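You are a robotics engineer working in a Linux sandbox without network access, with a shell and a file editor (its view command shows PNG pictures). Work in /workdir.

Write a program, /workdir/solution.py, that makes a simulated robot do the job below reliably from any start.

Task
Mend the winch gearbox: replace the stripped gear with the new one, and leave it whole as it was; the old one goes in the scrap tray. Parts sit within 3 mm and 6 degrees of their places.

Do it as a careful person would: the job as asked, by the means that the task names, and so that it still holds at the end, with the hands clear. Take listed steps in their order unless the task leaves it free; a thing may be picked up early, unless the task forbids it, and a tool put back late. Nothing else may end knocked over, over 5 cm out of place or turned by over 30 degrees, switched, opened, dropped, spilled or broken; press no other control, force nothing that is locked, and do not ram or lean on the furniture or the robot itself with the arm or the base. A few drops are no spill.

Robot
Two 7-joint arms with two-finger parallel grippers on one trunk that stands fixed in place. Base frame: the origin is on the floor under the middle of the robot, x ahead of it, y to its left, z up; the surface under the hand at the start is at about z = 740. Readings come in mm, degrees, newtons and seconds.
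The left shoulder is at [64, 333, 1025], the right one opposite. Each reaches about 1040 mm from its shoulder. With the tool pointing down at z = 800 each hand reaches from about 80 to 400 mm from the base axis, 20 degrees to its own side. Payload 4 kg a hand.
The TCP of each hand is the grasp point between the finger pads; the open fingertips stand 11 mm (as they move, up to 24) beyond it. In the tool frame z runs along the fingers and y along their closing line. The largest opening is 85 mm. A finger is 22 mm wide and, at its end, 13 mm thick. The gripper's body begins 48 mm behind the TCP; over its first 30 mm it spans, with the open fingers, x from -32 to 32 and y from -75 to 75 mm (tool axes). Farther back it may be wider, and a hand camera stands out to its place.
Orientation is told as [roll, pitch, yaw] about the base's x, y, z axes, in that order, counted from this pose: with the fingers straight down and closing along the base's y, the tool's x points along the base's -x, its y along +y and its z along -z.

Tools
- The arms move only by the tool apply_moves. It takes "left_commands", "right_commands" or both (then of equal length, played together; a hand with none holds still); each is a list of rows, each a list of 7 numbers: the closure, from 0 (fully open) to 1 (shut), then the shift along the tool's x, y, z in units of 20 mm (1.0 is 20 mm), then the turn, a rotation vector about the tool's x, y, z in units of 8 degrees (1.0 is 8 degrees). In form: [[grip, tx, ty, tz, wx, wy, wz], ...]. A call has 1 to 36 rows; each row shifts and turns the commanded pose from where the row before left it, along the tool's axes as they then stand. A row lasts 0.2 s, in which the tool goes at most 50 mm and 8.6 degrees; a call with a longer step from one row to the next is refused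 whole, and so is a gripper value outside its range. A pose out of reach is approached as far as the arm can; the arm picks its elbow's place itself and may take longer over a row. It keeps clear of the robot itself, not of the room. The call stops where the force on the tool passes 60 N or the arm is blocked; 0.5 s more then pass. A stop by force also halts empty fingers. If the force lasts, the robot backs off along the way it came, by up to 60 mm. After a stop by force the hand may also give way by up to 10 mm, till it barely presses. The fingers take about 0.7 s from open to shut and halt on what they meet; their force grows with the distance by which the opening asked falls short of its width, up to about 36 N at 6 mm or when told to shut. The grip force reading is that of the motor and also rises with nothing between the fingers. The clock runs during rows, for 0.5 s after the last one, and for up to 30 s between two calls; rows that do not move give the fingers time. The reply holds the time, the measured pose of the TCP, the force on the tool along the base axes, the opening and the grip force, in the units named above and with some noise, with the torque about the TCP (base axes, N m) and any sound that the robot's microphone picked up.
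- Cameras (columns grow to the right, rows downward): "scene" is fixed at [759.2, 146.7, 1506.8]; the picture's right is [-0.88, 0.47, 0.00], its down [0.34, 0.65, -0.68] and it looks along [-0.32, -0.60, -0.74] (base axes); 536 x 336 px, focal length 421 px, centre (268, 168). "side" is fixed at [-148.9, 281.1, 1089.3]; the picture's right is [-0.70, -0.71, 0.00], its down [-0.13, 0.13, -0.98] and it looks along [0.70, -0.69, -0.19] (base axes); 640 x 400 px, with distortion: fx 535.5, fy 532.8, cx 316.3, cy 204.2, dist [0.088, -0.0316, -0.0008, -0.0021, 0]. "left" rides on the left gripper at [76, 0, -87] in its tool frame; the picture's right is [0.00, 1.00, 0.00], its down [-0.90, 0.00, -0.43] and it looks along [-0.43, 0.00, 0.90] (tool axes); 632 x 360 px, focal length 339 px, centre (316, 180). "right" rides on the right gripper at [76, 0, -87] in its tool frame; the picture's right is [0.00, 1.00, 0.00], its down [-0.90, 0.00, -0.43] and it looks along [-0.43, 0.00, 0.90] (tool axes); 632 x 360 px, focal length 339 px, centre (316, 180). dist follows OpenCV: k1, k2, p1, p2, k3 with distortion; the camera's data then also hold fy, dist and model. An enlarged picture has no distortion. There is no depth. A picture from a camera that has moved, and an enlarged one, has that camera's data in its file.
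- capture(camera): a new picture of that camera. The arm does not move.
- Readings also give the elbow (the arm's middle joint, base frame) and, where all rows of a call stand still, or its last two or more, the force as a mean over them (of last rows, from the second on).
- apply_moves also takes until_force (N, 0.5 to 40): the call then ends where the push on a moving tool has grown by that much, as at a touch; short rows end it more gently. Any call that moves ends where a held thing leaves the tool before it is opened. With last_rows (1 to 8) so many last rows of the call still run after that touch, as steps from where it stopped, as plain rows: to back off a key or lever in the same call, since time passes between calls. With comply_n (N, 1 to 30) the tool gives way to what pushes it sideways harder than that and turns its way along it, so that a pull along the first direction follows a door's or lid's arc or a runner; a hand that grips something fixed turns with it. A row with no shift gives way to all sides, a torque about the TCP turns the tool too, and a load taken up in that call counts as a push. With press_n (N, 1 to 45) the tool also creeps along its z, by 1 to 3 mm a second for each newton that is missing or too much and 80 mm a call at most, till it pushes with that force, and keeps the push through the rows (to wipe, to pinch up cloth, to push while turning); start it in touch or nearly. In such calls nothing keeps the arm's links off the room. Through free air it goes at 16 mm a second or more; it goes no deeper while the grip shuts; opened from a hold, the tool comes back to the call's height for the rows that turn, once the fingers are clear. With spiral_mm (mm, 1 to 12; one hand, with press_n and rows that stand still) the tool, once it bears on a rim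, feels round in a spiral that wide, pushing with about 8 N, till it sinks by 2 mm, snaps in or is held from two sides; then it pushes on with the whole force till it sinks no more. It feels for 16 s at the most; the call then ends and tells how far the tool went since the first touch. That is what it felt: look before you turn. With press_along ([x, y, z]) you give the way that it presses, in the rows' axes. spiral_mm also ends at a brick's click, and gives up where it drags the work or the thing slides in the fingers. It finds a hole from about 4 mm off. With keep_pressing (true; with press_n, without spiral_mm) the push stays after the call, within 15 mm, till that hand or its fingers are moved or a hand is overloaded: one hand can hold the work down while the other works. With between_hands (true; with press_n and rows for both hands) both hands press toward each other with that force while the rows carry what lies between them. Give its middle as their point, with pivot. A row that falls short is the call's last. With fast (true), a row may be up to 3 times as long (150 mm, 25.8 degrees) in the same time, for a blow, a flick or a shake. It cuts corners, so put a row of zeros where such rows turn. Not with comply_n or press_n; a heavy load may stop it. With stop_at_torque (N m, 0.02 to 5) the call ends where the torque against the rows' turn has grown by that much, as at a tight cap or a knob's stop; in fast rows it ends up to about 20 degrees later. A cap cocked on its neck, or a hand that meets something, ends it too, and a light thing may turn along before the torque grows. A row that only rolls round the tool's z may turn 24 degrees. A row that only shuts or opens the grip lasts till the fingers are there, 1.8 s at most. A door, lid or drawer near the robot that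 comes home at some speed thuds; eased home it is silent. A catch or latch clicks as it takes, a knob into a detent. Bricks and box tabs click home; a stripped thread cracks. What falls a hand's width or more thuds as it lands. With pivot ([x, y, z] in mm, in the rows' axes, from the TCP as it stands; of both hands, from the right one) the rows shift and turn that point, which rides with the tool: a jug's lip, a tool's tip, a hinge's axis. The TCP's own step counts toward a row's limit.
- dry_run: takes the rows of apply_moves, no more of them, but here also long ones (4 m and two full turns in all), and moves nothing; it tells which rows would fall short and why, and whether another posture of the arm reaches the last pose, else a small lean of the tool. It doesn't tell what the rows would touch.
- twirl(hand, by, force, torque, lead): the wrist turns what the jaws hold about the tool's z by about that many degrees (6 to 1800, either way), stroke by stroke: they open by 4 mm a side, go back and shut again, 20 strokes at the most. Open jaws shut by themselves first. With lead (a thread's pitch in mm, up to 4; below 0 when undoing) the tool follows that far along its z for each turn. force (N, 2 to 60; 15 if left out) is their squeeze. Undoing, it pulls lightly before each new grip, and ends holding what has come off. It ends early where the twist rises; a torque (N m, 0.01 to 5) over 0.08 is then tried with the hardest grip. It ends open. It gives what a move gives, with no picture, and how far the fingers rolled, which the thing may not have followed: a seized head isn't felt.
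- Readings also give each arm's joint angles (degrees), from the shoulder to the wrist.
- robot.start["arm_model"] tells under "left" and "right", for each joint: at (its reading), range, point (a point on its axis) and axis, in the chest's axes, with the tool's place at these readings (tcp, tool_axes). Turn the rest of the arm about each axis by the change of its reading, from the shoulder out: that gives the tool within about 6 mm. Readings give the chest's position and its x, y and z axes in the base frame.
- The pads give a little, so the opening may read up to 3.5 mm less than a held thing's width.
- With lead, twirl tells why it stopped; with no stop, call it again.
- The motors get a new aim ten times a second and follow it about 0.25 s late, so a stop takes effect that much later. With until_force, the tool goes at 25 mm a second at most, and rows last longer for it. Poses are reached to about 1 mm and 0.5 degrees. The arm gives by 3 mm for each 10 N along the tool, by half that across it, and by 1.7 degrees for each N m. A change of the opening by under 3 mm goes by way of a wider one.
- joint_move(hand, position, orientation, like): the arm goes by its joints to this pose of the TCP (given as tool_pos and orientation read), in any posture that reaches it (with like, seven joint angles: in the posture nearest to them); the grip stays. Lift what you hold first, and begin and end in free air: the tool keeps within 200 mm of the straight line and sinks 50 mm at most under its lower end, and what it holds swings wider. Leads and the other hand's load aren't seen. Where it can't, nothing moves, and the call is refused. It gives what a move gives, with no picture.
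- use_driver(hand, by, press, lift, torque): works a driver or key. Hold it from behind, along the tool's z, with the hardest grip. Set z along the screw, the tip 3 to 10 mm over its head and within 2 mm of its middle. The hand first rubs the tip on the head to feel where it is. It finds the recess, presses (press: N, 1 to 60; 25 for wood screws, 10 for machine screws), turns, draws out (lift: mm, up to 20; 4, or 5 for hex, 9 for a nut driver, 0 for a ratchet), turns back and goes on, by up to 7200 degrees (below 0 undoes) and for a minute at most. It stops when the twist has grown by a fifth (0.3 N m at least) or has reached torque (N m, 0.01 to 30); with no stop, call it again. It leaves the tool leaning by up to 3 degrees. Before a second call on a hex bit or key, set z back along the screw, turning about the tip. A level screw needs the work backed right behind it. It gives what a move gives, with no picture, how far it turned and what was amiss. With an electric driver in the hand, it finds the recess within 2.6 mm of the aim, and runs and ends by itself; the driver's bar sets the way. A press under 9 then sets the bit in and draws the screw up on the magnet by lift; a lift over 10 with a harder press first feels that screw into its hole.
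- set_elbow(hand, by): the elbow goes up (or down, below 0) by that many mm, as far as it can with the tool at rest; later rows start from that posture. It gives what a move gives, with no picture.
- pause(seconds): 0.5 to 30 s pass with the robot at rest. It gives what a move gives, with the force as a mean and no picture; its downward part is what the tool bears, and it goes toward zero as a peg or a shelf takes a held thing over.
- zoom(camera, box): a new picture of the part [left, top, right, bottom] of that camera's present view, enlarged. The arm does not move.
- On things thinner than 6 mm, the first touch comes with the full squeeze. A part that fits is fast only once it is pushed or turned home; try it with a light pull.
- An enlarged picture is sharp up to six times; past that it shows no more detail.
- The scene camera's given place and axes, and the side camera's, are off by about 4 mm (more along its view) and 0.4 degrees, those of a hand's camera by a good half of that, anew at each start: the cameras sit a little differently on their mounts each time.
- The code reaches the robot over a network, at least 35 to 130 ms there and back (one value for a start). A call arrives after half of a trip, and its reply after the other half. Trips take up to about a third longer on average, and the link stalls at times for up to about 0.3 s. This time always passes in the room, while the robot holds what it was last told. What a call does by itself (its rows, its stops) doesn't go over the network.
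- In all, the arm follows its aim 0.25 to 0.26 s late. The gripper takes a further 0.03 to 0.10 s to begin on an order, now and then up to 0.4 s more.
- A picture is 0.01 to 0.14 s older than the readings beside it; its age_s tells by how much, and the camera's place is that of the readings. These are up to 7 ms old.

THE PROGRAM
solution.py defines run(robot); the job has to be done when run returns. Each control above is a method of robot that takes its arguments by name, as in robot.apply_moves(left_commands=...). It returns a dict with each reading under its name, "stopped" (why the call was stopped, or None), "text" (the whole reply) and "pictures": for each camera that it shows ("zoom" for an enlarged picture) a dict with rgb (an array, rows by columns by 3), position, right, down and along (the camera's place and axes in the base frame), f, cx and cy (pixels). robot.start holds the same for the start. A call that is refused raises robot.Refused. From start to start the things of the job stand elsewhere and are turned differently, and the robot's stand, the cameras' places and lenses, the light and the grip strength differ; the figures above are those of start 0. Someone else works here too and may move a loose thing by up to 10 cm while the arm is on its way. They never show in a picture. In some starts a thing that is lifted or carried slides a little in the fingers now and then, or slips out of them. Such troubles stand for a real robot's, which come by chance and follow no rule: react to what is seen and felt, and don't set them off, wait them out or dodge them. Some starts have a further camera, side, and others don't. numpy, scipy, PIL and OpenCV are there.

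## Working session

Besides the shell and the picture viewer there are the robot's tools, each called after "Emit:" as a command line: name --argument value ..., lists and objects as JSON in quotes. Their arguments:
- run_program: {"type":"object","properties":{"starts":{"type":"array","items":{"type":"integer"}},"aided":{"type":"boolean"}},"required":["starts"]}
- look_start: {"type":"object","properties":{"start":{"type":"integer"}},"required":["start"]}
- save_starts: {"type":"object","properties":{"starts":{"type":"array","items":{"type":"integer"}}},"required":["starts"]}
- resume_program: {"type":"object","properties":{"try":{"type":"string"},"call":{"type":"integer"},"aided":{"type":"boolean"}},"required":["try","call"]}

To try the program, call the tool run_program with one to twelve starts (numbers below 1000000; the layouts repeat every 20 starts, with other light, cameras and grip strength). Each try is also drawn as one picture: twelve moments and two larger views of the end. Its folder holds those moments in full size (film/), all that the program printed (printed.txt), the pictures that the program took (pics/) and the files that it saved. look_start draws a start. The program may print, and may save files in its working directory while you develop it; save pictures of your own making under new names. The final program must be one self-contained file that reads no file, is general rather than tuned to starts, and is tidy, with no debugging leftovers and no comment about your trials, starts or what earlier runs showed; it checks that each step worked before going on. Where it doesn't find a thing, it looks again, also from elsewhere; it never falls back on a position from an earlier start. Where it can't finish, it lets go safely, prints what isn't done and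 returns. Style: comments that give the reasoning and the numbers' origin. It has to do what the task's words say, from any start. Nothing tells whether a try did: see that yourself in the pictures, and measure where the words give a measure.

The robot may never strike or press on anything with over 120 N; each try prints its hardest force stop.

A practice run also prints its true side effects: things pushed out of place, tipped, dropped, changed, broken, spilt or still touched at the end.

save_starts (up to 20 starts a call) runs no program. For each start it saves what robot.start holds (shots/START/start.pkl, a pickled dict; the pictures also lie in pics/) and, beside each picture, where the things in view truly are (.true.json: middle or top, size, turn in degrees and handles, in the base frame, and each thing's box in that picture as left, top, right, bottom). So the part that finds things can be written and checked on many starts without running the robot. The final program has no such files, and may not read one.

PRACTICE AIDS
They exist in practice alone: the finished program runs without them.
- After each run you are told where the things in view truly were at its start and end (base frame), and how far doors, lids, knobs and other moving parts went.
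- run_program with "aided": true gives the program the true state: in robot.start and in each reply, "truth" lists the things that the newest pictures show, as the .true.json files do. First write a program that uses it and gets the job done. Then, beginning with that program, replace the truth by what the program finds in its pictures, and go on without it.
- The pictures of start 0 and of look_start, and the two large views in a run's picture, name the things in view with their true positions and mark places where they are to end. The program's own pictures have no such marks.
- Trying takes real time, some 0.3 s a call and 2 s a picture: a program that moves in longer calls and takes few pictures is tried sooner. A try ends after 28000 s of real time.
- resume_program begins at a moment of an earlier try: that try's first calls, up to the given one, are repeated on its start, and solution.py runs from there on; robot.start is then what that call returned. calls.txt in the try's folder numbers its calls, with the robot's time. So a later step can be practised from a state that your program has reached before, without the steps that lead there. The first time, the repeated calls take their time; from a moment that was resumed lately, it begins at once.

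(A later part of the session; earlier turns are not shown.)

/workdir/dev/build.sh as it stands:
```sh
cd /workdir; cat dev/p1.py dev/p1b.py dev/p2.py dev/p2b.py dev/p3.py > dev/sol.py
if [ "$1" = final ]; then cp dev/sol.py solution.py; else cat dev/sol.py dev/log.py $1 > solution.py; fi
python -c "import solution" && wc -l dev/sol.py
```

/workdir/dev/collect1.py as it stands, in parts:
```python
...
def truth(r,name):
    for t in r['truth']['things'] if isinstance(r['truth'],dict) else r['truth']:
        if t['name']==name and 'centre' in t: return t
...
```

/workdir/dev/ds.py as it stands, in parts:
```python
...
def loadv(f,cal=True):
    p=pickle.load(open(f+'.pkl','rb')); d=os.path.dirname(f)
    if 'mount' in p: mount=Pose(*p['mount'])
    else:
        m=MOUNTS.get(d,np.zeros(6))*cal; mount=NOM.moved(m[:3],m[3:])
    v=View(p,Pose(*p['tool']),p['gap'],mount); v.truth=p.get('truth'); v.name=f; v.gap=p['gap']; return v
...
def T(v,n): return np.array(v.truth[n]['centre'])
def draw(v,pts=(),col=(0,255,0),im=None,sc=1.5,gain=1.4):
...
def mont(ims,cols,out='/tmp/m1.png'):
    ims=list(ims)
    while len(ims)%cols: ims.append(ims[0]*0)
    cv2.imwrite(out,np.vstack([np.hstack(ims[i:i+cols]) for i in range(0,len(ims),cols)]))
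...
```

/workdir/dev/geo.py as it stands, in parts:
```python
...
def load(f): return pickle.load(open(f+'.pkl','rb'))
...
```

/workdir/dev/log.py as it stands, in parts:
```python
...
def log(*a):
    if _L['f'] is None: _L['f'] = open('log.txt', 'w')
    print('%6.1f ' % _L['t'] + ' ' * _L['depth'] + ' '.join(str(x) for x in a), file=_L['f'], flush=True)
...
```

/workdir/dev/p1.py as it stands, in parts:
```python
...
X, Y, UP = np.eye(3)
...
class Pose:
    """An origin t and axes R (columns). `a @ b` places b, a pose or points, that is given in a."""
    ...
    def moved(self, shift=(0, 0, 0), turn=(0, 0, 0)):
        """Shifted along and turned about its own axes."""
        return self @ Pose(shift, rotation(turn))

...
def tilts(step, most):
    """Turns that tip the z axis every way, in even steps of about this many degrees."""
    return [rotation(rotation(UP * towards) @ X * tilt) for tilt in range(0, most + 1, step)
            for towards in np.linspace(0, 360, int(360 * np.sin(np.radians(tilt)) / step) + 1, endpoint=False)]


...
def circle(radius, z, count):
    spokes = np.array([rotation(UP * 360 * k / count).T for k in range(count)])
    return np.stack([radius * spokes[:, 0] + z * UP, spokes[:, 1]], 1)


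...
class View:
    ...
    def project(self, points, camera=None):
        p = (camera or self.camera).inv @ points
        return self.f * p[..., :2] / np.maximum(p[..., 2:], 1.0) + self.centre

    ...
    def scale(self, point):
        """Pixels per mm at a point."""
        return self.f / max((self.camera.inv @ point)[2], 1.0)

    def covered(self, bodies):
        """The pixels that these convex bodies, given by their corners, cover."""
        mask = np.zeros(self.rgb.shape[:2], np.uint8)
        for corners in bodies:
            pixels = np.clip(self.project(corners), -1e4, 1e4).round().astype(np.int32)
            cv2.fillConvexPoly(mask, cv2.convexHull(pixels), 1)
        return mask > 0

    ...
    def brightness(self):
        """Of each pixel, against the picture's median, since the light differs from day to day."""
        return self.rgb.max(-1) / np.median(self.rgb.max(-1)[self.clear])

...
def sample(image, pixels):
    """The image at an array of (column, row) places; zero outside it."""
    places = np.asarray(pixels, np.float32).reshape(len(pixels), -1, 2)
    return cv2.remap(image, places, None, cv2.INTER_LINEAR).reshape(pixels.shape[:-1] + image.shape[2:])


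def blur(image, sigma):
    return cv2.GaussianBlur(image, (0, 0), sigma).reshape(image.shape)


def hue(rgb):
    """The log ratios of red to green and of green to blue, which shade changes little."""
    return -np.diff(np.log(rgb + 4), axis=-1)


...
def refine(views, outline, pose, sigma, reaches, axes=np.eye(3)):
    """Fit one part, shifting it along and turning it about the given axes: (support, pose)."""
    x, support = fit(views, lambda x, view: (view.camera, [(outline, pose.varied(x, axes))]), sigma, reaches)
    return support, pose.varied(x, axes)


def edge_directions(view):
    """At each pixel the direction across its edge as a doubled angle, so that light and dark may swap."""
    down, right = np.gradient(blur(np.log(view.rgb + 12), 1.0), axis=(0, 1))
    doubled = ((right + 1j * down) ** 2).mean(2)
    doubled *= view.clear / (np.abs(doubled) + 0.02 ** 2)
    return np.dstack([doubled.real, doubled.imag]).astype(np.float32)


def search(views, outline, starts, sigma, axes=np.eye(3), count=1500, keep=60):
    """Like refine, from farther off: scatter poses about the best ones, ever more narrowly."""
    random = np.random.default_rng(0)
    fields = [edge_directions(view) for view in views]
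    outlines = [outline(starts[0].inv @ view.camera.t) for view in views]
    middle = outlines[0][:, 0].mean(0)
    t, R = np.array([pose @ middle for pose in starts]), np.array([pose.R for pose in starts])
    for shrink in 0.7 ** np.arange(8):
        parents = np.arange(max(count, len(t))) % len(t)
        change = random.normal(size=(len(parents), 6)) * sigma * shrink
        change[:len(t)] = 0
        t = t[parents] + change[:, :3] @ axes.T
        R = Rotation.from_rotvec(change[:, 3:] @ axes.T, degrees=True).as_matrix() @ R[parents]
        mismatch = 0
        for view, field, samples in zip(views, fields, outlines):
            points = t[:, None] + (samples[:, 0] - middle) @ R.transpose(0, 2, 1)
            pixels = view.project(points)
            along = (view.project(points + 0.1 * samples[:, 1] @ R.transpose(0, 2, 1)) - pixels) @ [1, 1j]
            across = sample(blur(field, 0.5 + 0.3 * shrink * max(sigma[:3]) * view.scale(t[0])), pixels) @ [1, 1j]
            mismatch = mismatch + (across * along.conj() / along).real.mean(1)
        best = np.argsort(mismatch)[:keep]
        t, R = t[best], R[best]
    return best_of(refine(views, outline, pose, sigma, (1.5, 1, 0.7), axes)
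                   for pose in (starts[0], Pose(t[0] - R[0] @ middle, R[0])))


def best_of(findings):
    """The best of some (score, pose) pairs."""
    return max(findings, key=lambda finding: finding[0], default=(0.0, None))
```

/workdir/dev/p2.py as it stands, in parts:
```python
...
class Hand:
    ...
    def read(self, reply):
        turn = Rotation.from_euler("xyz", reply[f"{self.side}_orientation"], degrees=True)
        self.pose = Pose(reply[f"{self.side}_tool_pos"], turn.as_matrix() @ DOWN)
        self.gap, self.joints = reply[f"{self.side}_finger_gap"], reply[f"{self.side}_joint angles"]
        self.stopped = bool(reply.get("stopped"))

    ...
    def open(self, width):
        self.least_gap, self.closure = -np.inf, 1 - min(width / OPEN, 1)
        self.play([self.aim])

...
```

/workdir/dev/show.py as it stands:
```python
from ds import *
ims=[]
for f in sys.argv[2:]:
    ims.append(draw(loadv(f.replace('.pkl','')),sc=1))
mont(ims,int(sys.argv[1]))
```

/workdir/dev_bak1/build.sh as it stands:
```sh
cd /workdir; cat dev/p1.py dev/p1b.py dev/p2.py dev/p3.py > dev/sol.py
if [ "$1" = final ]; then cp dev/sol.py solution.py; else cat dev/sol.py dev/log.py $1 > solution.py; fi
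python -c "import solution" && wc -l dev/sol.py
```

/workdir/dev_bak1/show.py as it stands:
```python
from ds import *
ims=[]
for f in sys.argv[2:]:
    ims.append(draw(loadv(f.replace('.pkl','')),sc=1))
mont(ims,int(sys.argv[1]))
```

Emit:
run_program --starts '[221,222,223,230,232,227]' --aided true

```text
start 221: the program ran to its end; ended at 1216 s after 497 calls; force stops 0; side effects: none; picture: runs/017_start221/film.png
truly, at the start (base frame, mm): new gear middle [532.0, -450.0, 751.0], turned -6.0 degrees; gearbox cover middle [638.0, -442.0, 800.0], turned -90.0 degrees; stripped gear middle [638.0, -428.0, 790.0], turned -90.0 degrees; scrap tray top [422.0, -430.0, 744.0], turned -95.0 degrees; folded orange t-shirt middle [505.0, -202.0, 771.0], turned -89.0 degrees; scrap tray middle [422.0, -430.0, 751.0], turned -95.0 degrees; folded orange t-shirt middle [508.0, -198.0, 750.0], turned -91.0 degrees; microfiber cloth middle [694.0, -54.0, 759.0]
truly, at the end (base frame, mm): new gear middle [534.0, -451.0, 751.0], turned -6.0 degrees; gearbox cover middle [669.0, -273.0, 762.0], turned -90.0 degrees; stripped gear middle [482.0, -458.0, 753.0], turned -25.0 degrees; scrap tray top [420.0, -430.0, 744.0], turned -96.0 degrees; folded orange t-shirt middle [505.0, -202.0, 771.0], turned -89.0 degrees; folded orange t-shirt middle [508.0, -198.0, 750.0], turned -91.0 degrees; scrap tray middle [420.0, -430.0, 751.0], turned -96.0 degrees; microfiber cloth middle [694.0, -54.0, 759.0]; gearbox leaflet middle [901.0, -354.0, 873.0], turned -91.0 degrees; scrap cup middle [858.0, -38.0, 770.0], turned -100.0 degrees
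Stopped, as the stripped gear was not found. Not done: scrapping the stripped gear, fitting the new gear, putting the cover back, a last look in the scrap tray

start 222: the program ran to its end; ended at 160 s after 84 calls; force stops 0; side effects: none; picture: runs/017_start222/film.png
truly, at the start (base frame, mm): new gear middle [527.0, -438.0, 751.0], turned 50.0 degrees; gearbox cover middle [638.0, -492.0, 800.0], turned -90.0 degrees; stripped gear middle [638.0, -478.0, 790.0], turned -90.0 degrees; scrap tray top [470.0, -534.0, 744.0], turned 2.0 degrees; scrap tray middle [470.0, -534.0, 751.0], turned 2.0 degrees; folded orange t-shirt middle [505.0, -252.0, 771.0], turned -89.0 degrees; folded orange t-shirt middle [508.0, -248.0, 750.0], turned -91.0 degrees; microfiber cloth middle [694.0, -104.0, 759.0]
truly, at the end (base frame, mm): new gear middle [527.0, -438.0, 751.0], turned 50.0 degrees; gearbox cover middle [768.0, -410.0, 761.0], turned -81.0 degrees; stripped gear middle [638.0, -478.0, 790.0], turned -90.0 degrees; scrap tray top [470.0, -534.0, 744.0], turned 2.0 degrees; gearbox leaflet middle [914.0, -380.0, 873.0], turned -94.0 degrees; folded orange t-shirt middle [505.0, -252.0, 771.0], turned -89.0 degrees; folded orange t-shirt middle [508.0, -248.0, 750.0], turned -91.0 degrees; microfiber cloth middle [694.0, -104.0, 759.0]; scrap tray middle [470.0, -534.0, 751.0], turned 2.0 degrees; scrap cup middle [858.0, -88.0, 770.0], turned -100.0 degrees
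Stopped, as the hand has no room for the cover. Not done: taking the cover off, scrapping the stripped gear, fitting the new gear, putting the cover back, a last look in the scrap tray

start 223: the program ran to its end; ended at 893 s after 468 calls; force stops 0; side effects: winch worn was dropped, not set down; picture: runs/017_start223/film.png
truly, at the start (base frame, mm): new gear middle [533.0, -263.0, 751.0], turned 163.0 degrees; gearbox cover middle [638.0, -342.0, 800.0], turned -90.0 degrees; stripped gear middle [638.0, -328.0, 790.0], turned -90.0 degrees; scrap tray top [468.0, -396.0, 744.0], turned -92.0 degrees; folded orange t-shirt middle [505.0, -102.0, 771.0], turned -89.0 degrees; folded orange t-shirt middle [508.0, -98.0, 750.0], turned -91.0 degrees; scrap tray middle [468.0, -396.0, 751.0], turned -92.0 degrees; microfiber cloth middle [694.0, 46.0, 759.0]
truly, at the end (base frame, mm): new gear middle [533.0, -263.0, 751.0], turned 163.0 degrees; gearbox cover middle [671.0, -171.0, 762.0], turned -95.0 degrees; stripped gear middle [532.0, -398.0, 753.0], turned -87.0 degrees; scrap tray top [464.0, -396.0, 744.0], turned -90.0 degrees; scrap tray middle [464.0, -396.0, 751.0], turned -90.0 degrees; folded orange t-shirt middle [505.0, -102.0, 771.0], turned -89.0 degrees; folded orange t-shirt middle [508.0, -98.0, 750.0], turned -91.0 degrees; microfiber cloth middle [694.0, 46.0, 759.0]
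Stopped, as the stripped gear was not found. Not done: scrapping the stripped gear, fitting the new gear, putting the cover back, a last look in the scrap tray

start 230: the program ran to its end; ended at 1408 s after 541 calls; force stops 0; side effects: none; picture: runs/017_start230/film.png
truly, at the start (base frame, mm): new gear middle [347.0, -343.0, 751.0], turned -23.0 degrees; gearbox cover middle [588.0, -342.0, 800.0], turned -90.0 degrees; stripped gear middle [588.0, -328.0, 790.0], turned -90.0 degrees; scrap tray top [463.0, -319.0, 744.0], turned -177.0 degrees; folded orange t-shirt middle [455.0, -102.0, 771.0], turned -89.0 degrees; folded orange t-shirt middle [458.0, -98.0, 750.0], turned -91.0 degrees; scrap tray middle [463.0, -319.0, 751.0], turned -177.0 degrees; microfiber cloth middle [644.0, 46.0, 759.0]
truly, at the end (base frame, mm): new gear middle [493.0, -348.0, 763.0], turned -155.0 degrees; gearbox cover middle [618.0, -172.0, 762.0], turned -90.0 degrees; stripped gear middle [464.0, -319.0, 755.0], turned -85.0 degrees; scrap tray top [463.0, -319.0, 744.0], turned -177.0 degrees; scrap tray middle [463.0, -319.0, 751.0], turned -177.0 degrees; gearbox leaflet middle [841.0, -211.0, 873.0], turned -86.0 degrees; folded orange t-shirt middle [455.0, -102.0, 771.0], turned -89.0 degrees; folded orange t-shirt middle [458.0, -98.0, 750.0], turned -91.0 degrees; microfiber cloth middle [644.0, 46.0, 759.0]
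Stopped, as the new gear was not found. Not done: fitting the new gear, putting the cover back, a last look in the scrap tray

start 232: the program ran to its end; ended at 486 s after 230 calls; force stops 0; side effects: none; picture: runs/017_start232/film.png
truly, at the start (base frame, mm): new gear middle [734.0, -514.0, 751.0], turned -86.0 degrees; gearbox cover middle [638.0, -442.0, 800.0], turned -90.0 degrees; stripped gear middle [638.0, -428.0, 790.0], turned -90.0 degrees; scrap tray top [498.0, -434.0, 744.0], turned -30.0 degrees; folded orange t-shirt middle [505.0, -202.0, 771.0], turned -89.0 degrees; folded orange t-shirt middle [508.0, -198.0, 750.0], turned -91.0 degrees; scrap tray middle [498.0, -434.0, 751.0], turned -30.0 degrees; microfiber cloth middle [694.0, -54.0, 759.0]
truly, at the end (base frame, mm): new gear middle [638.0, -429.0, 790.0], turned -57.0 degrees; gearbox cover middle [722.0, -315.0, 761.0], turned -70.0 degrees; stripped gear middle [496.0, -433.0, 755.0], turned -86.0 degrees; scrap tray top [498.0, -434.0, 744.0], turned -30.0 degrees; gearbox leaflet middle [902.0, -323.0, 873.0], turned -92.0 degrees; folded orange t-shirt middle [505.0, -202.0, 771.0], turned -89.0 degrees; folded orange t-shirt middle [508.0, -198.0, 750.0], turned -91.0 degrees; microfiber cloth middle [694.0, -54.0, 759.0]; scrap tray middle [498.0, -434.0, 751.0], turned -30.0 degrees; scrap cup middle [858.0, -38.0, 770.0], turned -100.0 degrees
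Stopped, as the hand has no room for the cover. Not done: putting the cover back, a last look in the scrap tray

start 227: the program ran to its end; ended at 227 s after 105 calls; force stops 0; side effects: none; picture: runs/017_start227/film.png
truly, at the start (base frame, mm): new gear middle [392.0, -486.0, 751.0], turned 153.0 degrees; gearbox cover middle [538.0, -392.0, 800.0], turned -90.0 degrees; stripped gear middle [538.0, -378.0, 790.0], turned -90.0 degrees; scrap tray top [386.0, -373.0, 744.0], turned 157.0 degrees; folded orange t-shirt middle [405.0, -152.0, 771.0], turned -89.0 degrees; folded orange t-shirt middle [408.0, -148.0, 750.0], turned -91.0 degrees; microfiber cloth middle [594.0, -4.0, 759.0]; scrap tray middle [386.0, -373.0, 751.0], turned 157.0 degrees
truly, at the end (base frame, mm): new gear middle [392.0, -486.0, 751.0], turned 153.0 degrees; gearbox cover middle [652.0, -277.0, 761.0], turned -87.0 degrees; stripped gear middle [538.0, -378.0, 790.0], turned -90.0 degrees; scrap tray top [386.0, -373.0, 744.0], turned 157.0 degrees; gearbox leaflet middle [809.0, -263.0, 873.0], turned -88.0 degrees; folded orange t-shirt middle [405.0, -152.0, 771.0], turned -89.0 degrees; microfiber cloth middle [594.0, -4.0, 759.0]; folded orange t-shirt middle [408.0, -148.0, 750.0], turned -91.0 degrees; scrap tray middle [386.0, -373.0, 751.0], turned 157.0 degrees; scrap cup middle [758.0, 12.0, 770.0], turned -100.0 degrees
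Stopped, as the hand has no room for the cover. Not done: taking the cover off, scrapping the stripped gear, fitting the new gear, putting the cover back, a last look in the scrap tray
```

```bash
cd /workdir; cat > dev/ev.sh <<'E'
# events of one run
grep -E "SETBACK|FORCED|TRUTH|Traceback|Error|< fit_anyhow|< find_spots|pregrasp|> (take_|scrap_|fit_new|put_|park |recover)|dry [^T]|spiral|press_n|< fit_gear|< search" $1/log.txt | sed -e 's/  */ /g' | cut -c1-${4:-150} | awk -v a=${2:-0} '$1>=a' | head -${3:-40}
E
for s in 222 227; do echo == $s; bash dev/ev.sh runs/017_start$s 30 24; done;  echo == 232; bash dev/ev.sh runs/017_start232 330 30
```

```text
== 222
 30.2 > take_cover_off
 37.0 < search (v09,v10) (0.71,<[ 637.5 -492.6 778.1] y-0.2 t0.2>) cpu 1.7
 37.0 > park cover
 47.7 < pregrasp (0.82,<[ 638. -492.7 778. ] y-0.0 t0.3>)
 54.6 TRUTH gearbox cover [637.0, -494.0, 822.0] yaw -90.0 tilt 0
 54.6 FORCED DROP cover
 58.7 TRUTH gearbox cover [768.0, -410.0, 761.0] yaw -81.0 tilt 145
 58.7 SETBACK the part slipped out of the fingers
 58.7 > recover
 61.5 > take_cover_off
 65.8 < find_spots (v13) ([ 757.8 -410.4 770.1],[ 603.8 -618.4 770.1],[ 651.8 -620.4 770.1]) cpu 0.1
 73.9 < find_spots (v14,v15,v16) ([ 771.8 -408.4 750.1]) cpu 0.2
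 73.9 < search (v14,v15,v16) (0.36,<[ 782.3 -408.4 727.8] y8.7 t19.9>) cpu 2.4
 73.9 < search (v14,v15,v16) (0.46,<[ 784.2 -409.3 725.1] y7.8 t20.2>) cpu 2.9
 73.9 < search (v14,v15,v16) (0.40,<[ 788.8 -408.5 729. ] y9.0 t32.8>) cpu 3.4
 73.9 < search (v14,v15,v16) (0.48,<[ 788.9 -408.4 729.2] y9.1 t33.1>) cpu 3.0
 73.9 < search (v14,v15,v16) (0.49,<[ 758.1 -409.6 777.5] y8.6 t147.4>) cpu 4.7
 73.9 < search (v14,v15,v16) (0.55,<[ 758. -409.5 777.4] y8.8 t147.1>) cpu 3.2
 73.9 < fit_anyhow (0.55,<[ 758. -409.5 777.4] y8.8 t147.1>) cpu 20.5
 73.9 > park cover
 73.9 SETBACK the hand has no room for the cover
 73.9 > recover
 97.5 > take_cover_off
 102.8 < search (v17,v18) (0.59,<[ 754.6 -411.9 780. ] y9.0 t144.8>) cpu 2.4
== 227
 30.7 > take_cover_off
 37.6 < search (v09,v10) (0.67,<[ 537.8 -391.8 777.5] y-0.1 t0.2>) cpu 1.9
 37.6 > park cover
 48.4 < pregrasp (0.76,<[ 538.3 -392.2 777.3] y0.0 t0.2>)
 55.5 TRUTH gearbox cover [539.0, -392.0, 824.0] yaw -90.0 tilt 0
 55.5 FORCED DROP cover
 58.9 TRUTH gearbox cover [556.0, -315.0, 794.0] yaw -89.0 tilt 31
 58.9 SETBACK the part slipped out of the fingers
 58.9 > recover
 61.6 > take_cover_off
 65.6 < find_spots (v13) ([ 580. -304.1 769.3],[ 500. -522.1 769.3],[ 622. -522.1 769.3]) cpu 0.0
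 74.7 < find_spots (v14,v15,v16) ([ 560. -304.1 803.3]) cpu 0.1
 74.7 < search (v14,v15,v16) (0.23,<[ 551.5 -318.4 771.6] y-0.8 t20.1>) cpu 2.8
 74.7 < search (v14,v15,v16) (0.63,<[ 547.5 -323. 774.9] y-3.7 t31.2>) cpu 3.1
 74.7 < search (v14,v15,v16) (0.41,<[ 547.2 -323.7 775.4] y-4.3 t32.5>) cpu 3.2
 74.7 < search (v14,v15,v16) (0.63,<[ 547.4 -323.1 775. ] y-3.7 t31.3>) cpu 2.7
 74.7 < search (v14,v15,v16) (0.43,<[ 547.3 -323.2 775.6] y-3.9 t31.8>) cpu 4.8
 74.7 < search (v14,v15,v16) (0.63,<[ 547.5 -323. 774.9] y-3.7 t31.3>) cpu 2.8
 74.7 < fit_anyhow (0.63,<[ 547.4 -323.1 775. ] y-3.7 t31.3>) cpu 20.3
 74.7 > park cover
 99.8 < pregrasp (0.80,<[ 547.2 -323.3 774.9] y-3.8 t31.3>)
 106.4 TRUTH gearbox cover [555.0, -314.0, 817.0] yaw -89.0 tilt 31
 106.4 FORCED DROP cover
 110.4 TRUTH gearbox cover [652.0, -277.0, 761.0] yaw -87.0 tilt 145
== 232
 330.3 < search (v47,v48) (0.69,<[ 667.2 -271. 739.8] y4.3 t0.0>) cpu 1.7
 336.1 < pregrasp (0.91,<[ 667.4 -271.5 739.5] y4.3 t0.1>)
 343.1 TRUTH gearbox cover [668.0, -272.0, 784.0] yaw -86.0 tilt 0
 343.1 FORCED DROP cover
 347.8 TRUTH gearbox cover [657.0, -352.0, 791.0] yaw -66.0 tilt 32
 347.8 SETBACK the part slipped out of the fingers
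 347.8 > recover
 350.6 > put_cover_back
 354.8 < find_spots (v50) ([ 678.1 -344.2 769.6],[ 770.1 -568.2 769.6],[ 566.1 -566.2 769.6]) cpu 0.0
 363.2 < find_spots (v51,v52,v53) ([ 660.1 -340.2 799.6]) cpu 0.1
 363.2 < search (v51,v52,v53) (0.26,<[ 662.8 -356.7 767.5] y23.3 t18.8>) cpu 2.6
 363.2 < search (v51,v52,v53) (0.40,<[ 656.2 -359.9 769.3] y21.1 t25.2>) cpu 2.7
 363.2 < search (v51,v52,v53) (0.48,<[ 651.1 -361.5 770.9] y19.6 t32.0>) cpu 3.1
 363.2 < search (v51,v52,v53) (0.72,<[ 650.6 -361.1 771.6] y19.9 t31.6>) cpu 2.7
 363.2 < search (v51,v52,v53) (0.51,<[ 650.8 -361.2 771.3] y19.8 t31.8>) cpu 4.5
 363.2 < search (v51,v52,v53) (0.72,<[ 650.6 -361.1 771.6] y19.9 t31.6>) cpu 2.9
 363.2 < fit_anyhow (0.72,<[ 650.6 -361.1 771.6] y19.9 t31.6>) cpu 19.4
 363.2 > park cover
 388.1 < pregrasp (0.83,<[ 650.1 -361.4 771.5] y20.0 t31.7>)
 394.9 TRUTH gearbox cover [655.0, -351.0, 810.0] yaw -66.0 tilt 32
 397.1 TRUTH gearbox cover [722.0, -315.0, 761.0] yaw -70.0 tilt 145
 397.1 SETBACK the part slipped out of the fingers
 397.1 > recover
 399.9 > put_cover_back
 404.4 < find_spots (v55) ([ 714.1 -314.2 769.6],[ 768.1 -568.2 769.6],[ 616.1 -566.2 769.6]) cpu 0.0
 412.8 < find_spots (v56,v57,v58) ([ 728.1 -312.2 745.6]) cpu 0.1
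 412.8 < search (v56,v57,v58) (0.29,<[ 736.8 -307.7 717.8] y20.3 t13.6>) cpu 2.6
 412.8 < search (v56,v57,v58) (0.35,<[ 736.7 -307.3 718.3] y20.4 t13.9>) cpu 2.8
 412.8 < search (v56,v57,v58) (0.26,<[ 743.5 -320.7 709.6] y17.0 t22.9>) cpu 3.0
 412.8 < search (v56,v57,v58) (0.31,<[ 739.4 -322. 714.8] y15.4 t22.1>) cpu 2.5
```

```bash
cd /workdir; awk '$1>=363 && $1<=398' runs/017_start232/log.txt | grep -v search | cut -c1-200; awk '$1>=54 && $1<=59' runs/017_start222/log.txt | cut -c1-200;  awk '$1>=99 && $1<=111' runs/017_start227/log.txt | cut -c1-200; export OMP_NUM_THREADS=1; python dev/show.py 3 runs/017_start232/v5{1,3,4,5,6,8}.pkl
```

```text
 363.2   #176 9  [678.2, -344.3, 885.4] [0.0, -0.1, -0.2] F [0.7, 0.6, 0.5] gap 85.1  elb 372   
 363.2   look v53 (360, 632) <[ 678.2 -344.3  885.4] y-0.2 t0.1>
 363.2   < find_spots (v51,v52,v53) ([ 660.1 -340.2  799.6]) cpu 0.1
 363.2   > fit_anyhow (v51,v52,v53) [ 660.1 -340.2  799.6]
 363.2   < fit_anyhow  (0.72,<[ 650.6 -361.1  771.6] y19.9 t31.6>) cpu 19.4
 363.2  > park cover
 363.2   > pick cover None
 363.2    dry True
 384.4    #179 1  [678.2, -344.3, 885.4] [0.0, -0.1, -0.2] F [-0.5, 0.9, -0.4] gap 46.9  elb 372   
 388.1    #180 15  [680.1, -318.4, 858.1] [-18.6, 23.8, 14.8] F [0.5, 0.3, -0.1] gap 46.9  elb 364   
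 388.1    look v54 (360, 632) <[ 680.1 -318.4  858.1] y18.8 t29.9>
 388.1    < pregrasp (0.83,<[ 650.1 -361.4  771.5] y20.0 t31.7>)
 389.9    #182 5  [673.3, -328.1, 837.4] [-18.6, 23.8, 14.8] F [0.6, 0.5, -0.1] gap 46.9  elb 388   
 392.1    #183 8 {'until_force': 5} [667.6, -336.6, 818.5] [-18.6, 23.8, 14.8] F [-0.4, 0.4, 0.6] gap 46.9  elb 397   
 393.1    #184 1  [667.7, -337.0, 819.2] [-18.2, 24.1, 14.9] F [-0.1, 1.1, 2.2] gap 36.4  elb 392   
 394.9       TRUTH gearbox cover [655.0, -351.0, 810.0] yaw -66.0 tilt 32
 394.9    #185 6 {'until_force': 20} [666.3, -336.6, 839.0] [-18.3, 24.0, 14.9] F [0.2, 0.9, -0.7] gap 36.4  elb 393   
 394.9   dry True
 394.9   > set_down <[ 668.8 -273.8  796. ] y-1.0 t2.0>
 397.1       TRUTH gearbox cover [722.0, -315.0, 761.0] yaw -70.0 tilt 145
 397.1    #187 19  [666.8, -330.4, 890.0] [-15.3, 20.4, 13.0] F [-1.3, -0.3, 0.2] gap 0.0  elb 381 stopped in row 8 (right hand): the held thing left the tool; the commanded pose is now the measured o
 397.1    SETBACK the part slipped out of the fingers
 397.1 > recover
 397.1  > let_go
  54.6       TRUTH gearbox cover [637.0, -494.0, 822.0] yaw -90.0 tilt 0
  54.6    #33 6 {'until_force': 20} [636.8, -493.6, 854.9] [-0.3, -0.1, 0.0] F [0.1, 0.1, -0.2] gap 35.9  elb 315   
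  54.6   dry True
  54.6   > set_down <[ 735.5 -322.6  795.5] y-0.0 t0.0>
  54.6    FORCED DROP cover
  58.7       TRUTH gearbox cover [768.0, -410.0, 761.0] yaw -81.0 tilt 145
  58.7    #35 13  [733.6, -323.2, 868.0] [-0.1, 0.3, -0.1] F [0.3, 0.2, 0.3] gap 0.0  elb 375   
  58.7    SETBACK the part slipped out of the fingers
  58.7 > recover
  58.7  > let_go
  99.8    #49 12  [582.8, -285.2, 862.3] [-25.1, 18.9, -7.9] F [-0.1, -0.1, -0.6] gap 47.2  elb 414   
  99.8    look v17 (360, 632) <[ 582.8 -285.2  862.3] y-3.7 t149.0>
  99.8    < pregrasp (0.80,<[ 547.2 -323.3  774.9] y-3.8 t31.3>)
 101.5    #51 5  [576.0, -294.3, 842.2] [-25.1, 18.8, -7.9] F [-0.4, 0.1, -0.4] gap 47.2  elb 419   
 103.6    #52 8 {'until_force': 5} [566.3, -302.4, 822.9] [-25.1, 18.9, -7.9] F [0.1, 0.9, 0.8] gap 47.2  elb 425   
 104.6    #53 1  [566.2, -302.3, 823.1] [-25.1, 19.0, -8.0] F [-0.3, 0.0, 0.7] gap 36.0  elb 425   
 106.4       TRUTH gearbox cover [555.0, -314.0, 817.0] yaw -89.0 tilt 31
 106.4    #54 6 {'until_force': 20} [565.8, -301.8, 846.0] [-25.1, 18.8, -7.9] F [0.5, 0.0, -1.1] gap 36.0  elb 423   
 106.4   dry True
 106.4   > set_down <[ 567.6 -222.3  795.2] y-0.0 t0.2>
 106.4    FORCED DROP cover
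 110.4       TRUTH gearbox cover [652.0, -277.0, 761.0] yaw -87.0 tilt 145
 110.4    #56 12  [565.8, -238.6, 876.3] [-4.6, 3.9, -1.1] F [-0.1, -0.2, 0.3] gap 0.2  elb 417   
 110.4    SETBACK the part slipped out of the fingers
 110.4 > recover
 110.4  > let_go
```

View /tmp/m1.png

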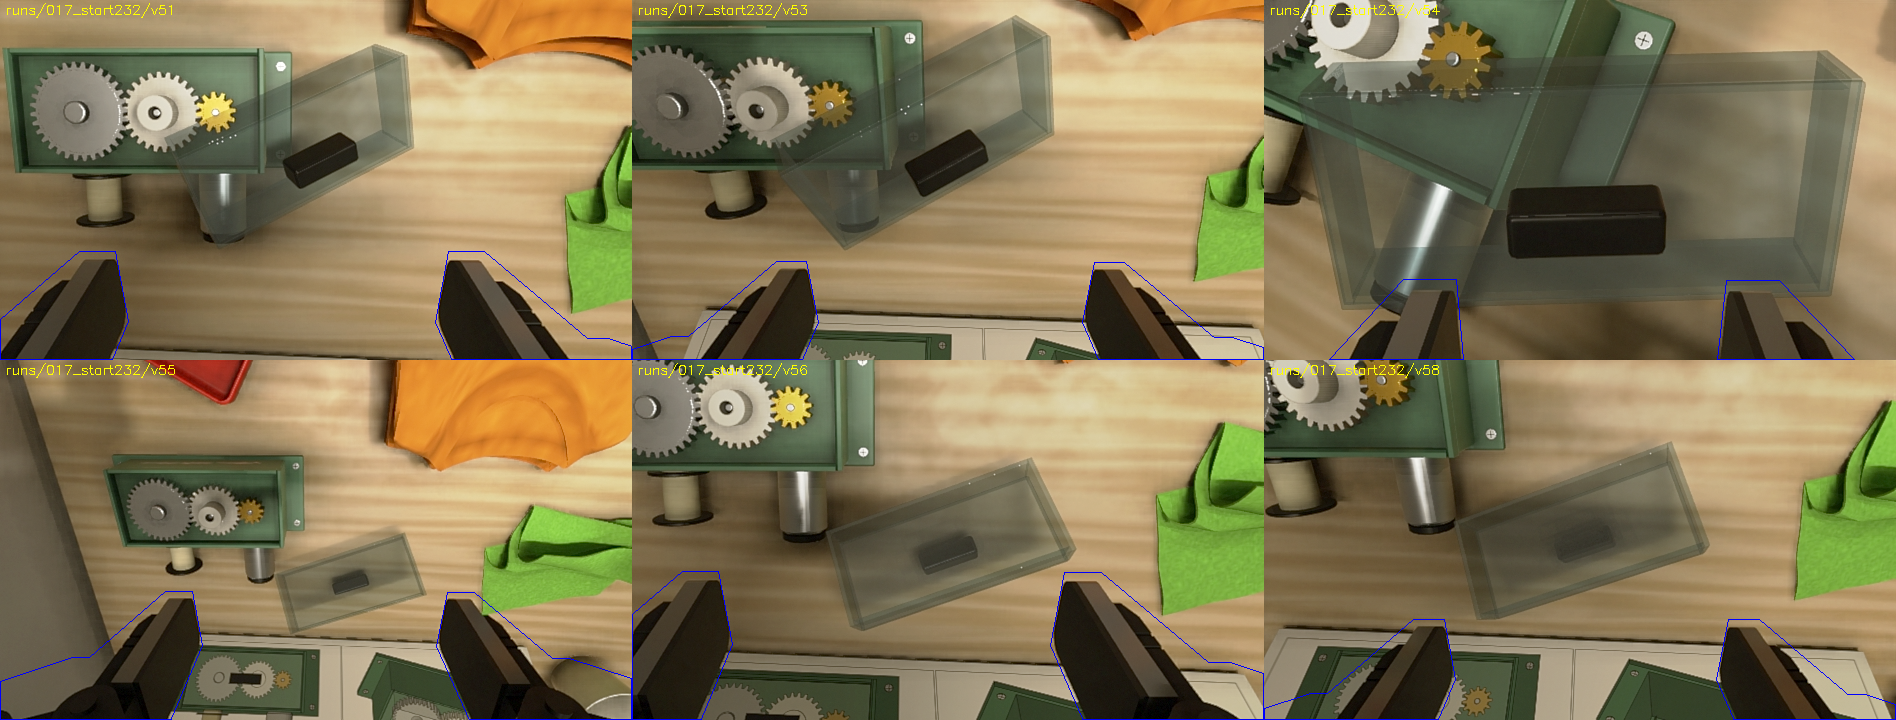

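```bash
cd /workdir; for s in 221 223 230; do echo == $s; t=$(grep "FORCED DROP [on]" runs/017_start$s/log.txt | tail -1 | awk '{print $1}'); bash dev/ev.sh runs/017_start$s $t 400 | grep -v fit_anyhow | head -14; grep -m8 -A200 "^ *$t.*FORCED" runs/017_start$s/log.txt | grep look | head -4 | cut -c1-40| tr '\n' ' '; done; echo; bash dev/ev.sh runs/017_start232 100 400 | grep -E "FORCED|TRUTH (new|str)|fit_gear|SETB" | head -30
```

```text
== 221
 96.5 TRUTH stripped gear [638.0, -431.0, 812.0] yaw -90.0 tilt 0
 96.5 FORCED DROP old
 100.5 TRUTH new gear [534.0, -451.0, 751.0] yaw -6.0 tilt 0
 100.5 TRUTH stripped gear [482.0, -458.0, 753.0] yaw -25.0 tilt 127
 100.5 TRUTH scrap tray [420.0, -430.0, 751.0] yaw -96.0 tilt 0
 100.5 SETBACK the part slipped out of the fingers
 100.5 > recover
 103.2 > scrap_old_gear
 111.3 < find_spots (v20) ([ 482.1 -460.7 769.7],[ 514.1 -176.7 769.7],[ 566.1 -264.7 769.7]) cpu 0.0
 119.6 < find_spots (v21,v22,v23) ([ 486.1 -460.7 751.7]) cpu 0.4
 119.6 < fit_gear (v21,v22,v23) (0.17,<[ 485.5 -465.7 746.3] y175.2 t129.2>) cpu 7.3
 136.8 < find_spots (v24,v25,v26) ([ 540.1 -140.7 825.7]) cpu 0.4
 136.8 < fit_gear (v24,v25,v26) (0.04,<[ 542.2 -131.8 822. ] y158.3 t89.8>) cpu 8.4
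 154.7 < find_spots (v27,v28,v29) ([ 594.1 -270.7 743.7]) cpu 0.5
 107.3   look v19 (360, 632) <[ 381.7 -4  111.3   look v20 (360, 632) <[ 512.9 -4  114.0   look v21 (360, 632) <[ 533.7 -4  117.1   look v22 (360, 632) <[ 448.2 -4 == 223
 231.1 TRUTH stripped gear [638.0, -328.0, 812.0] yaw -90.0 tilt 0
 231.1 FORCED DROP old
 235.3 TRUTH stripped gear [532.0, -398.0, 753.0] yaw -87.0 tilt 125
 235.3 TRUTH scrap tray [464.0, -396.0, 751.0] yaw -90.0 tilt 0
 235.3 SETBACK the part slipped out of the fingers
 235.3 > recover
 238.1 > scrap_old_gear
 245.8 < find_spots (v33) ([ 524.1 -398.3 769.7],[ 648.1 -296.3 769.7],[ 430.1 -208.3 769.7]) cpu 0.0
 254.3 < find_spots (v34,v35,v36) ([ 530.1 -398.3 759.7]) cpu 0.4
 254.3 < fit_gear (v34,v35,v36) (0.17,<[ 521.9 -397.1 751.6] y-179.9 t128.0>) cpu 6.9
 271.0 < find_spots (v37,v38,v39) ([ 638.1 -302.3 783.7]) cpu 0.5
 271.0 < fit_gear (v37,v38,v39) (0.14,<[ 644.1 -308.4 784.9] y-177.1 t12.4>) cpu 7.6
 288.1 < find_spots (v40,v41,v42) () cpu 0.4
 292.1 < find_spots (v43) ([ 524.1 -396.3 769.7],[ 338.1 -342.3 769.7],[ 650.1 -298.3 769.7]) cpu 0.0
 242.1   look v32 (360, 632) <[ 426.7 -3  245.8   look v33 (360, 632) <[ 510.1 -3  248.6   look v34 (360, 632) <[ 574.5 -3  251.8   look v35 (360, 632) <[ 489.  -3 == 230
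 287.8 TRUTH new gear [348.0, -342.0, 773.0] yaw -26.0 tilt 0
 287.8 FORCED DROP new
 292.3 TRUTH new gear [493.0, -348.0, 763.0] yaw -155.0 tilt 90
 292.3 TRUTH stripped gear [464.0, -319.0, 755.0] yaw -85.0 tilt 0
 292.3 SETBACK the part slipped out of the fingers
 292.3 > recover
 295.2 > fit_new_gear
 299.9 < find_spots (v44) ([ 494.1 -346.4 770.1],[392.1 -82.4 770.1],[ 414.1 -482.4 770.1]) cpu 0.1
 309.2 < find_spots (v45,v46,v47) ([ 492.1 -344.4 774.1]) cpu 0.4
 309.2 < fit_gear (v45,v46,v47) (0.21,<[ 496.2 -339.4 761.8] y-173.8 t101.3>) cpu 7.5
 328.0 < find_spots (v48,v49,v50) ([ 396.1 -104.4 776.1]) cpu 0.4
 328.0 < fit_gear (v48,v49,v50) (0.12,<[398.2 -98.2 767.7] y-5.8 t38.6>) cpu 7.5
 346.6 < find_spots (v51,v52,v53) ([ 432.1 -496.4 786.1]) cpu 0.5
 346.6 < fit_gear (v51,v52,v53) (0.05,<[ 443.6 -483. 774.8] y-3.1 t14.2>) cpu 7.7
 299.9   look v44 (360, 632) <[ 394.2 -3  303.4   look v45 (360, 632) <[ 542.4 -3  306.6   look v46 (360, 632) <[ 460.4 -2  309.2   look v47 (360, 632) <[ 494.8 -3 
 118.1 SETBACK the part slipped out of the fingers
 165.7 < fit_gear (v23,v24) (0.65,<[ 638. -428.2 778.8] y-3.8 t0.1>) cpu 0.6
 178.1 TRUTH stripped gear [639.0, -427.0, 812.0] yaw -90.0 tilt 0
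 181.3 TRUTH stripped gear [498.0, -434.0, 828.0] yaw -86.0 tilt 1
 184.3 TRUTH stripped gear [497.0, -434.0, 784.0] yaw -86.0 tilt 1
 187.5 TRUTH stripped gear [496.0, -433.0, 755.0] yaw -86.0 tilt 0
 209.4 < fit_gear (v29,v30,v31) (0.10,<[ 446.9 -195.2 782.6] y-177.2 t141.3>) cpu 7.9
 228.1 < fit_gear (v32,v33,v34) (0.83,<[ 733.9 -514.3 739.9] y0.3 t0.1>) cpu 6.6
 247.7 TRUTH new gear [734.0, -514.0, 773.0] yaw -81.0 tilt 0
 247.7 FORCED DROP new
 251.3 TRUTH new gear [729.0, -510.0, 751.0] yaw -85.0 tilt 0
 251.3 SETBACK the part slipped out of the fingers
 266.8 < fit_gear (v37,v38,v39) (0.16,<[ 633.9 -466. 790.3] y-179.6 t140.8>) cpu 7.4
 282.9 < fit_gear (v40,v41,v42) (0.71,<[ 729.4 -510.2 739.6] y0.8 t0.2>) cpu 7.0
 303.2 TRUTH new gear [730.0, -510.0, 774.0] yaw -82.0 tilt 0
 306.9 TRUTH new gear [636.0, -428.0, 825.0] yaw -73.0 tilt 0
 309.4 TRUTH new gear [637.0, -428.0, 817.0] yaw -62.0 tilt 1
 311.4 TRUTH new gear [637.0, -427.0, 809.0] yaw -62.0 tilt 1
 314.6 TRUTH new gear [638.0, -428.0, 790.0] yaw -62.0 tilt 0
 323.0 < fit_gear (v45,v46) (0.80,<[ 638.1 -427.9 778.6] y10.6 t0.2>) cpu 0.6
 343.1 FORCED DROP cover
 347.8 SETBACK the part slipped out of the fingers
 397.1 SETBACK the part slipped out of the fingers
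 412.8 SETBACK the hand has no room for the cover
 440.1 SETBACK the hand has no room for the cover
 450.4 SETBACK the hand has no room for the cover
 460.6 SETBACK the hand has no room for the cover
 470.8 SETBACK the hand has no room for the cover
 481.0 SETBACK the hand has no room for the cover
```

```bash
cd /workdir; export OMP_NUM_THREADS=1; python dev/show.py 3 runs/017_start221/v2{1,2,3}.pkl runs/017_start223/v3{4,5,6}.pkl runs/017_start230/v4{5,6,7}.pkl
```

```text
(no output)
```

View /tmp/m1.png

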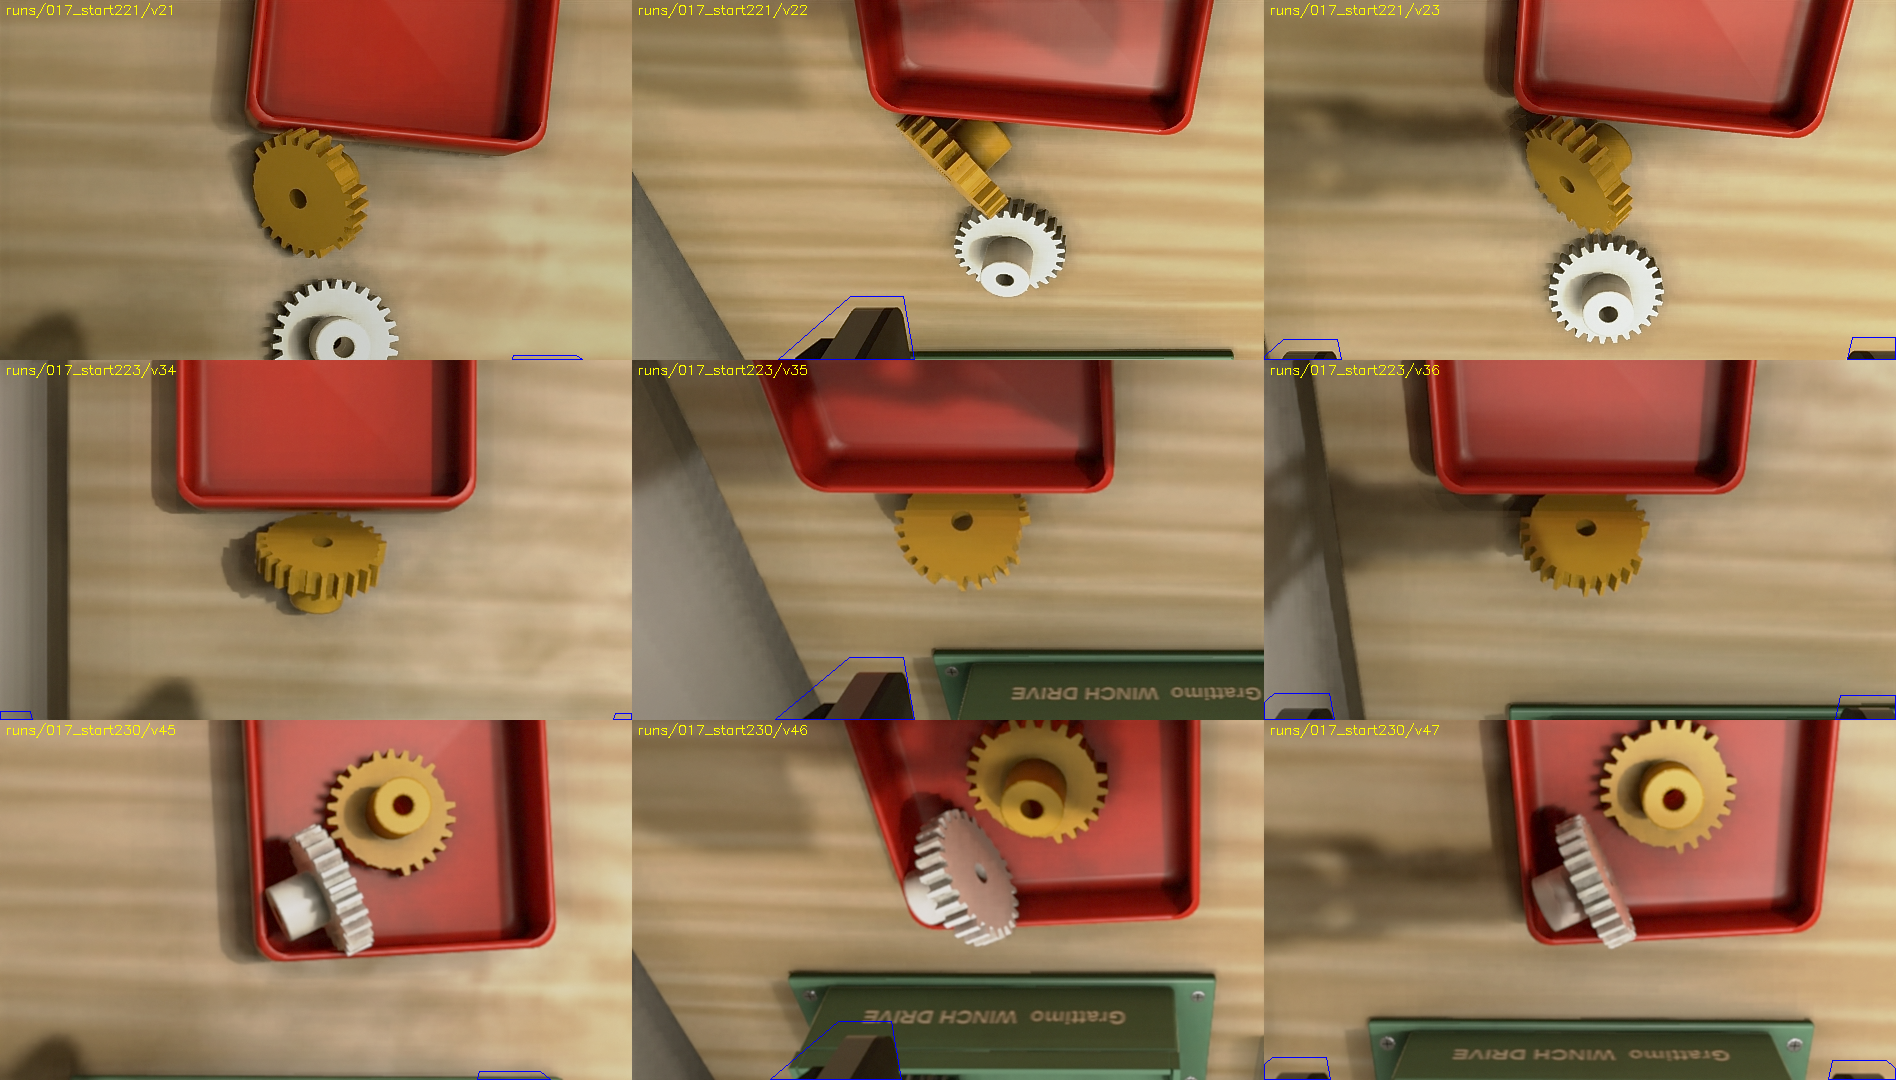

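```bash
cd /workdir; export OMP_NUM_THREADS=1; python - <<'E'
p=open('dev/p1.py').read()
a=p.index("def search(views"); b=p.index("def best_of")
p=p[:a]+'''def swarm(merit, starts, middle, sigma, axes=np.eye(3), count=1500, keep=60):
    """The pose of most merit: scatter poses about the best ones, ever more narrowly.

    They are turned about the part's middle. merit(t, R, spread) rates many at once, blurred by spread.
    """
    random = np.random.default_rng(0)
    t, R = np.array([pose @ middle for pose in starts]), np.array([pose.R for pose in starts])
    for shrink in 0.7 ** np.arange(8):
        parents = np.arange(max(count, len(t))) % len(t)
        change = random.normal(size=(len(parents), 6)) * sigma * shrink
        change[:len(t)] = 0
        t = t[parents] + change[:, :3] @ axes.T
        R = Rotation.from_rotvec(change[:, 3:] @ axes.T, degrees=True).as_matrix() @ R[parents]
        best = np.argsort(-merit(t - R @ middle, R, 0.3 * shrink * max(sigma[:3])))[:keep]
        t, R = t[best], R[best]
    return Pose(t[0] - R[0] @ middle, R[0])


def search(views, outline, starts, sigma, axes=np.eye(3)):
    """Like refine, but from farther off."""
    fields = [edge_directions(view) for view in views]
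    outlines = [outline(starts[0].inv @ view.camera.t) for view in views]

    def merit(t, R, spread):
        total = 0
        for view, field, samples in zip(views, fields, outlines):
            points = t[:, None] + samples[:, 0] @ R.transpose(0, 2, 1)
            pixels = view.project(points)
            along = (view.project(points + 0.1 * samples[:, 1] @ R.transpose(0, 2, 1)) - pixels) @ [1, 1j]
            across = sample(blur(field, 0.5 + spread * view.scale(t[0])), pixels) @ [1, 1j]
            total = total - (across * along.conj() / along).real.mean(1)
        return total

    best = swarm(merit, starts, outlines[0][:, 0].mean(0), sigma, axes)
    return best_of(refine(views, outline, pose, sigma, (1.5, 1, 0.7), axes) for pose in (starts[0], best))


def fit_silhouette(views, masks, bodies, starts):
    """Fit convex bodies, given by points on them, into the views' masks: (share of agreement, pose)."""
    points = np.concatenate(bodies)

    def merit(t, R, spread):
        return sum(sample(blur(np.float32(mask), (0.7 + spread) * view.scale(t[0])),
                          view.project(t[:, None] + points @ R.transpose(0, 2, 1))).mean(1)
                   for view, mask in zip(views, masks))

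    pose = swarm(merit, starts, points.mean(0), np.array([5, 5, 5, 12, 12, 12]), count=4000)
    shared = either = 1.0
    for view, mask in zip(views, masks):
        inside = view.covered([pose @ body for body in bodies]) & view.clear
        near = cv2.dilate(np.uint8(inside), np.ones((int(20 * view.scale(pose.t)),) * 2)) > 0
        shared, either = shared + (inside & mask).sum(), either + (inside | near & mask).sum()
    return shared / either, pose


'''+p[b:]
open('dev/p1.py','w').write(p)
E
bash dev/build.sh dev/hook.py
cat > dev/t_sil.py <<'E'
from ds import *
np.set_printoptions(precision=1,suppress=True,linewidth=200)
cases=[('017_start221',21,'stripped gear',[486.1,-460.7,751.7]),('017_start223',34,'stripped gear',[530.1,-398.3,759.7]),('017_start230',45,'new gear',[492.1,-344.4,774.1]),('017_start232',32,'new gear',[734,-514,750]),('017_start232',37,'new gear',[636,-470,790]),('017_start221',27,'stripped gear',[594.1,-270.7,743.7])]
ims=[]
for d,n,name,spot in cases:
    views=[loadv(f'runs/{d}/v{n+i:02d}') for i in range(3)]
    wood=pickle.load(open(views[0].name+'.pkl','rb'))['wood']
    masks=[]
    for v in views:
        red,yellow=np.moveaxis(hue(v.rgb)-wood,-1,0)
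        masks.append((yellow>0.35)&(np.abs(red-0.15)<0.25) if name[0]=='s' else (yellow<-0.15)&(np.abs(red+0.05)<0.25)&(v.brightness()>0.55))
    bodies=[np.concatenate([circle(r,z,c)[:,0] for z in zs]) for r,zs,c in ((20,(0,8),24),(9,(15,22),12))]
    t0=time.time()
    s,pose=fit_silhouette(views,masks,bodies,[Pose(spot,R).moved(-UP*7) for R in tilts(13,180)])
    print(d,n,'%.2f'%s,pose@(UP*11),'%.0f'%pose.tilt,'true',T(views[0],name),views[0].truth[name]['tilt'],'%.1fs'%(time.time()-t0))
    for v,m in zip(views,masks):
        im=draw(v,sc=1); im[m]=im[m]*0.5+np.array([127,0,127]); ims.append(draw(v,pose@np.concatenate(bodies),im=im,sc=1)[30:330,120:520])
mont(ims,6); im=cv2.imread('/tmp/m1.png'); cv2.imwrite('/tmp/m1.png',cv2.resize(im,None,fx=.75,fy=.75,interpolation=cv2.INTER_AREA))
E
python dev/t_sil.py
```

```text
1149 dev/sol.py
017_start221 21 0.60 [ 483.3 -458.7  751. ] 104 true [ 482. -458.  753.] 127 1.7s
017_start223 34 0.60 [ 531.8 -396.8  753.8] 73 true [ 532. -398.  753.] 125 1.6s
017_start230 45 0.59 [ 494.5 -348.7  759.3] 79 true [ 493. -348.  763.] 90 1.7s
017_start232 32 0.49 [ 749.1 -514.5  729.1] 101 true [ 734. -514.  751.] 0 1.5s
017_start232 37 0.49 [ 634.5 -471.   784.1] 142 true [ 729. -510.  751.] 0 1.8s
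017_start221 27 0.22 [ 609.5 -276.6  716.2] 106 true [ 482. -458.  753.] 127 1.6s
```

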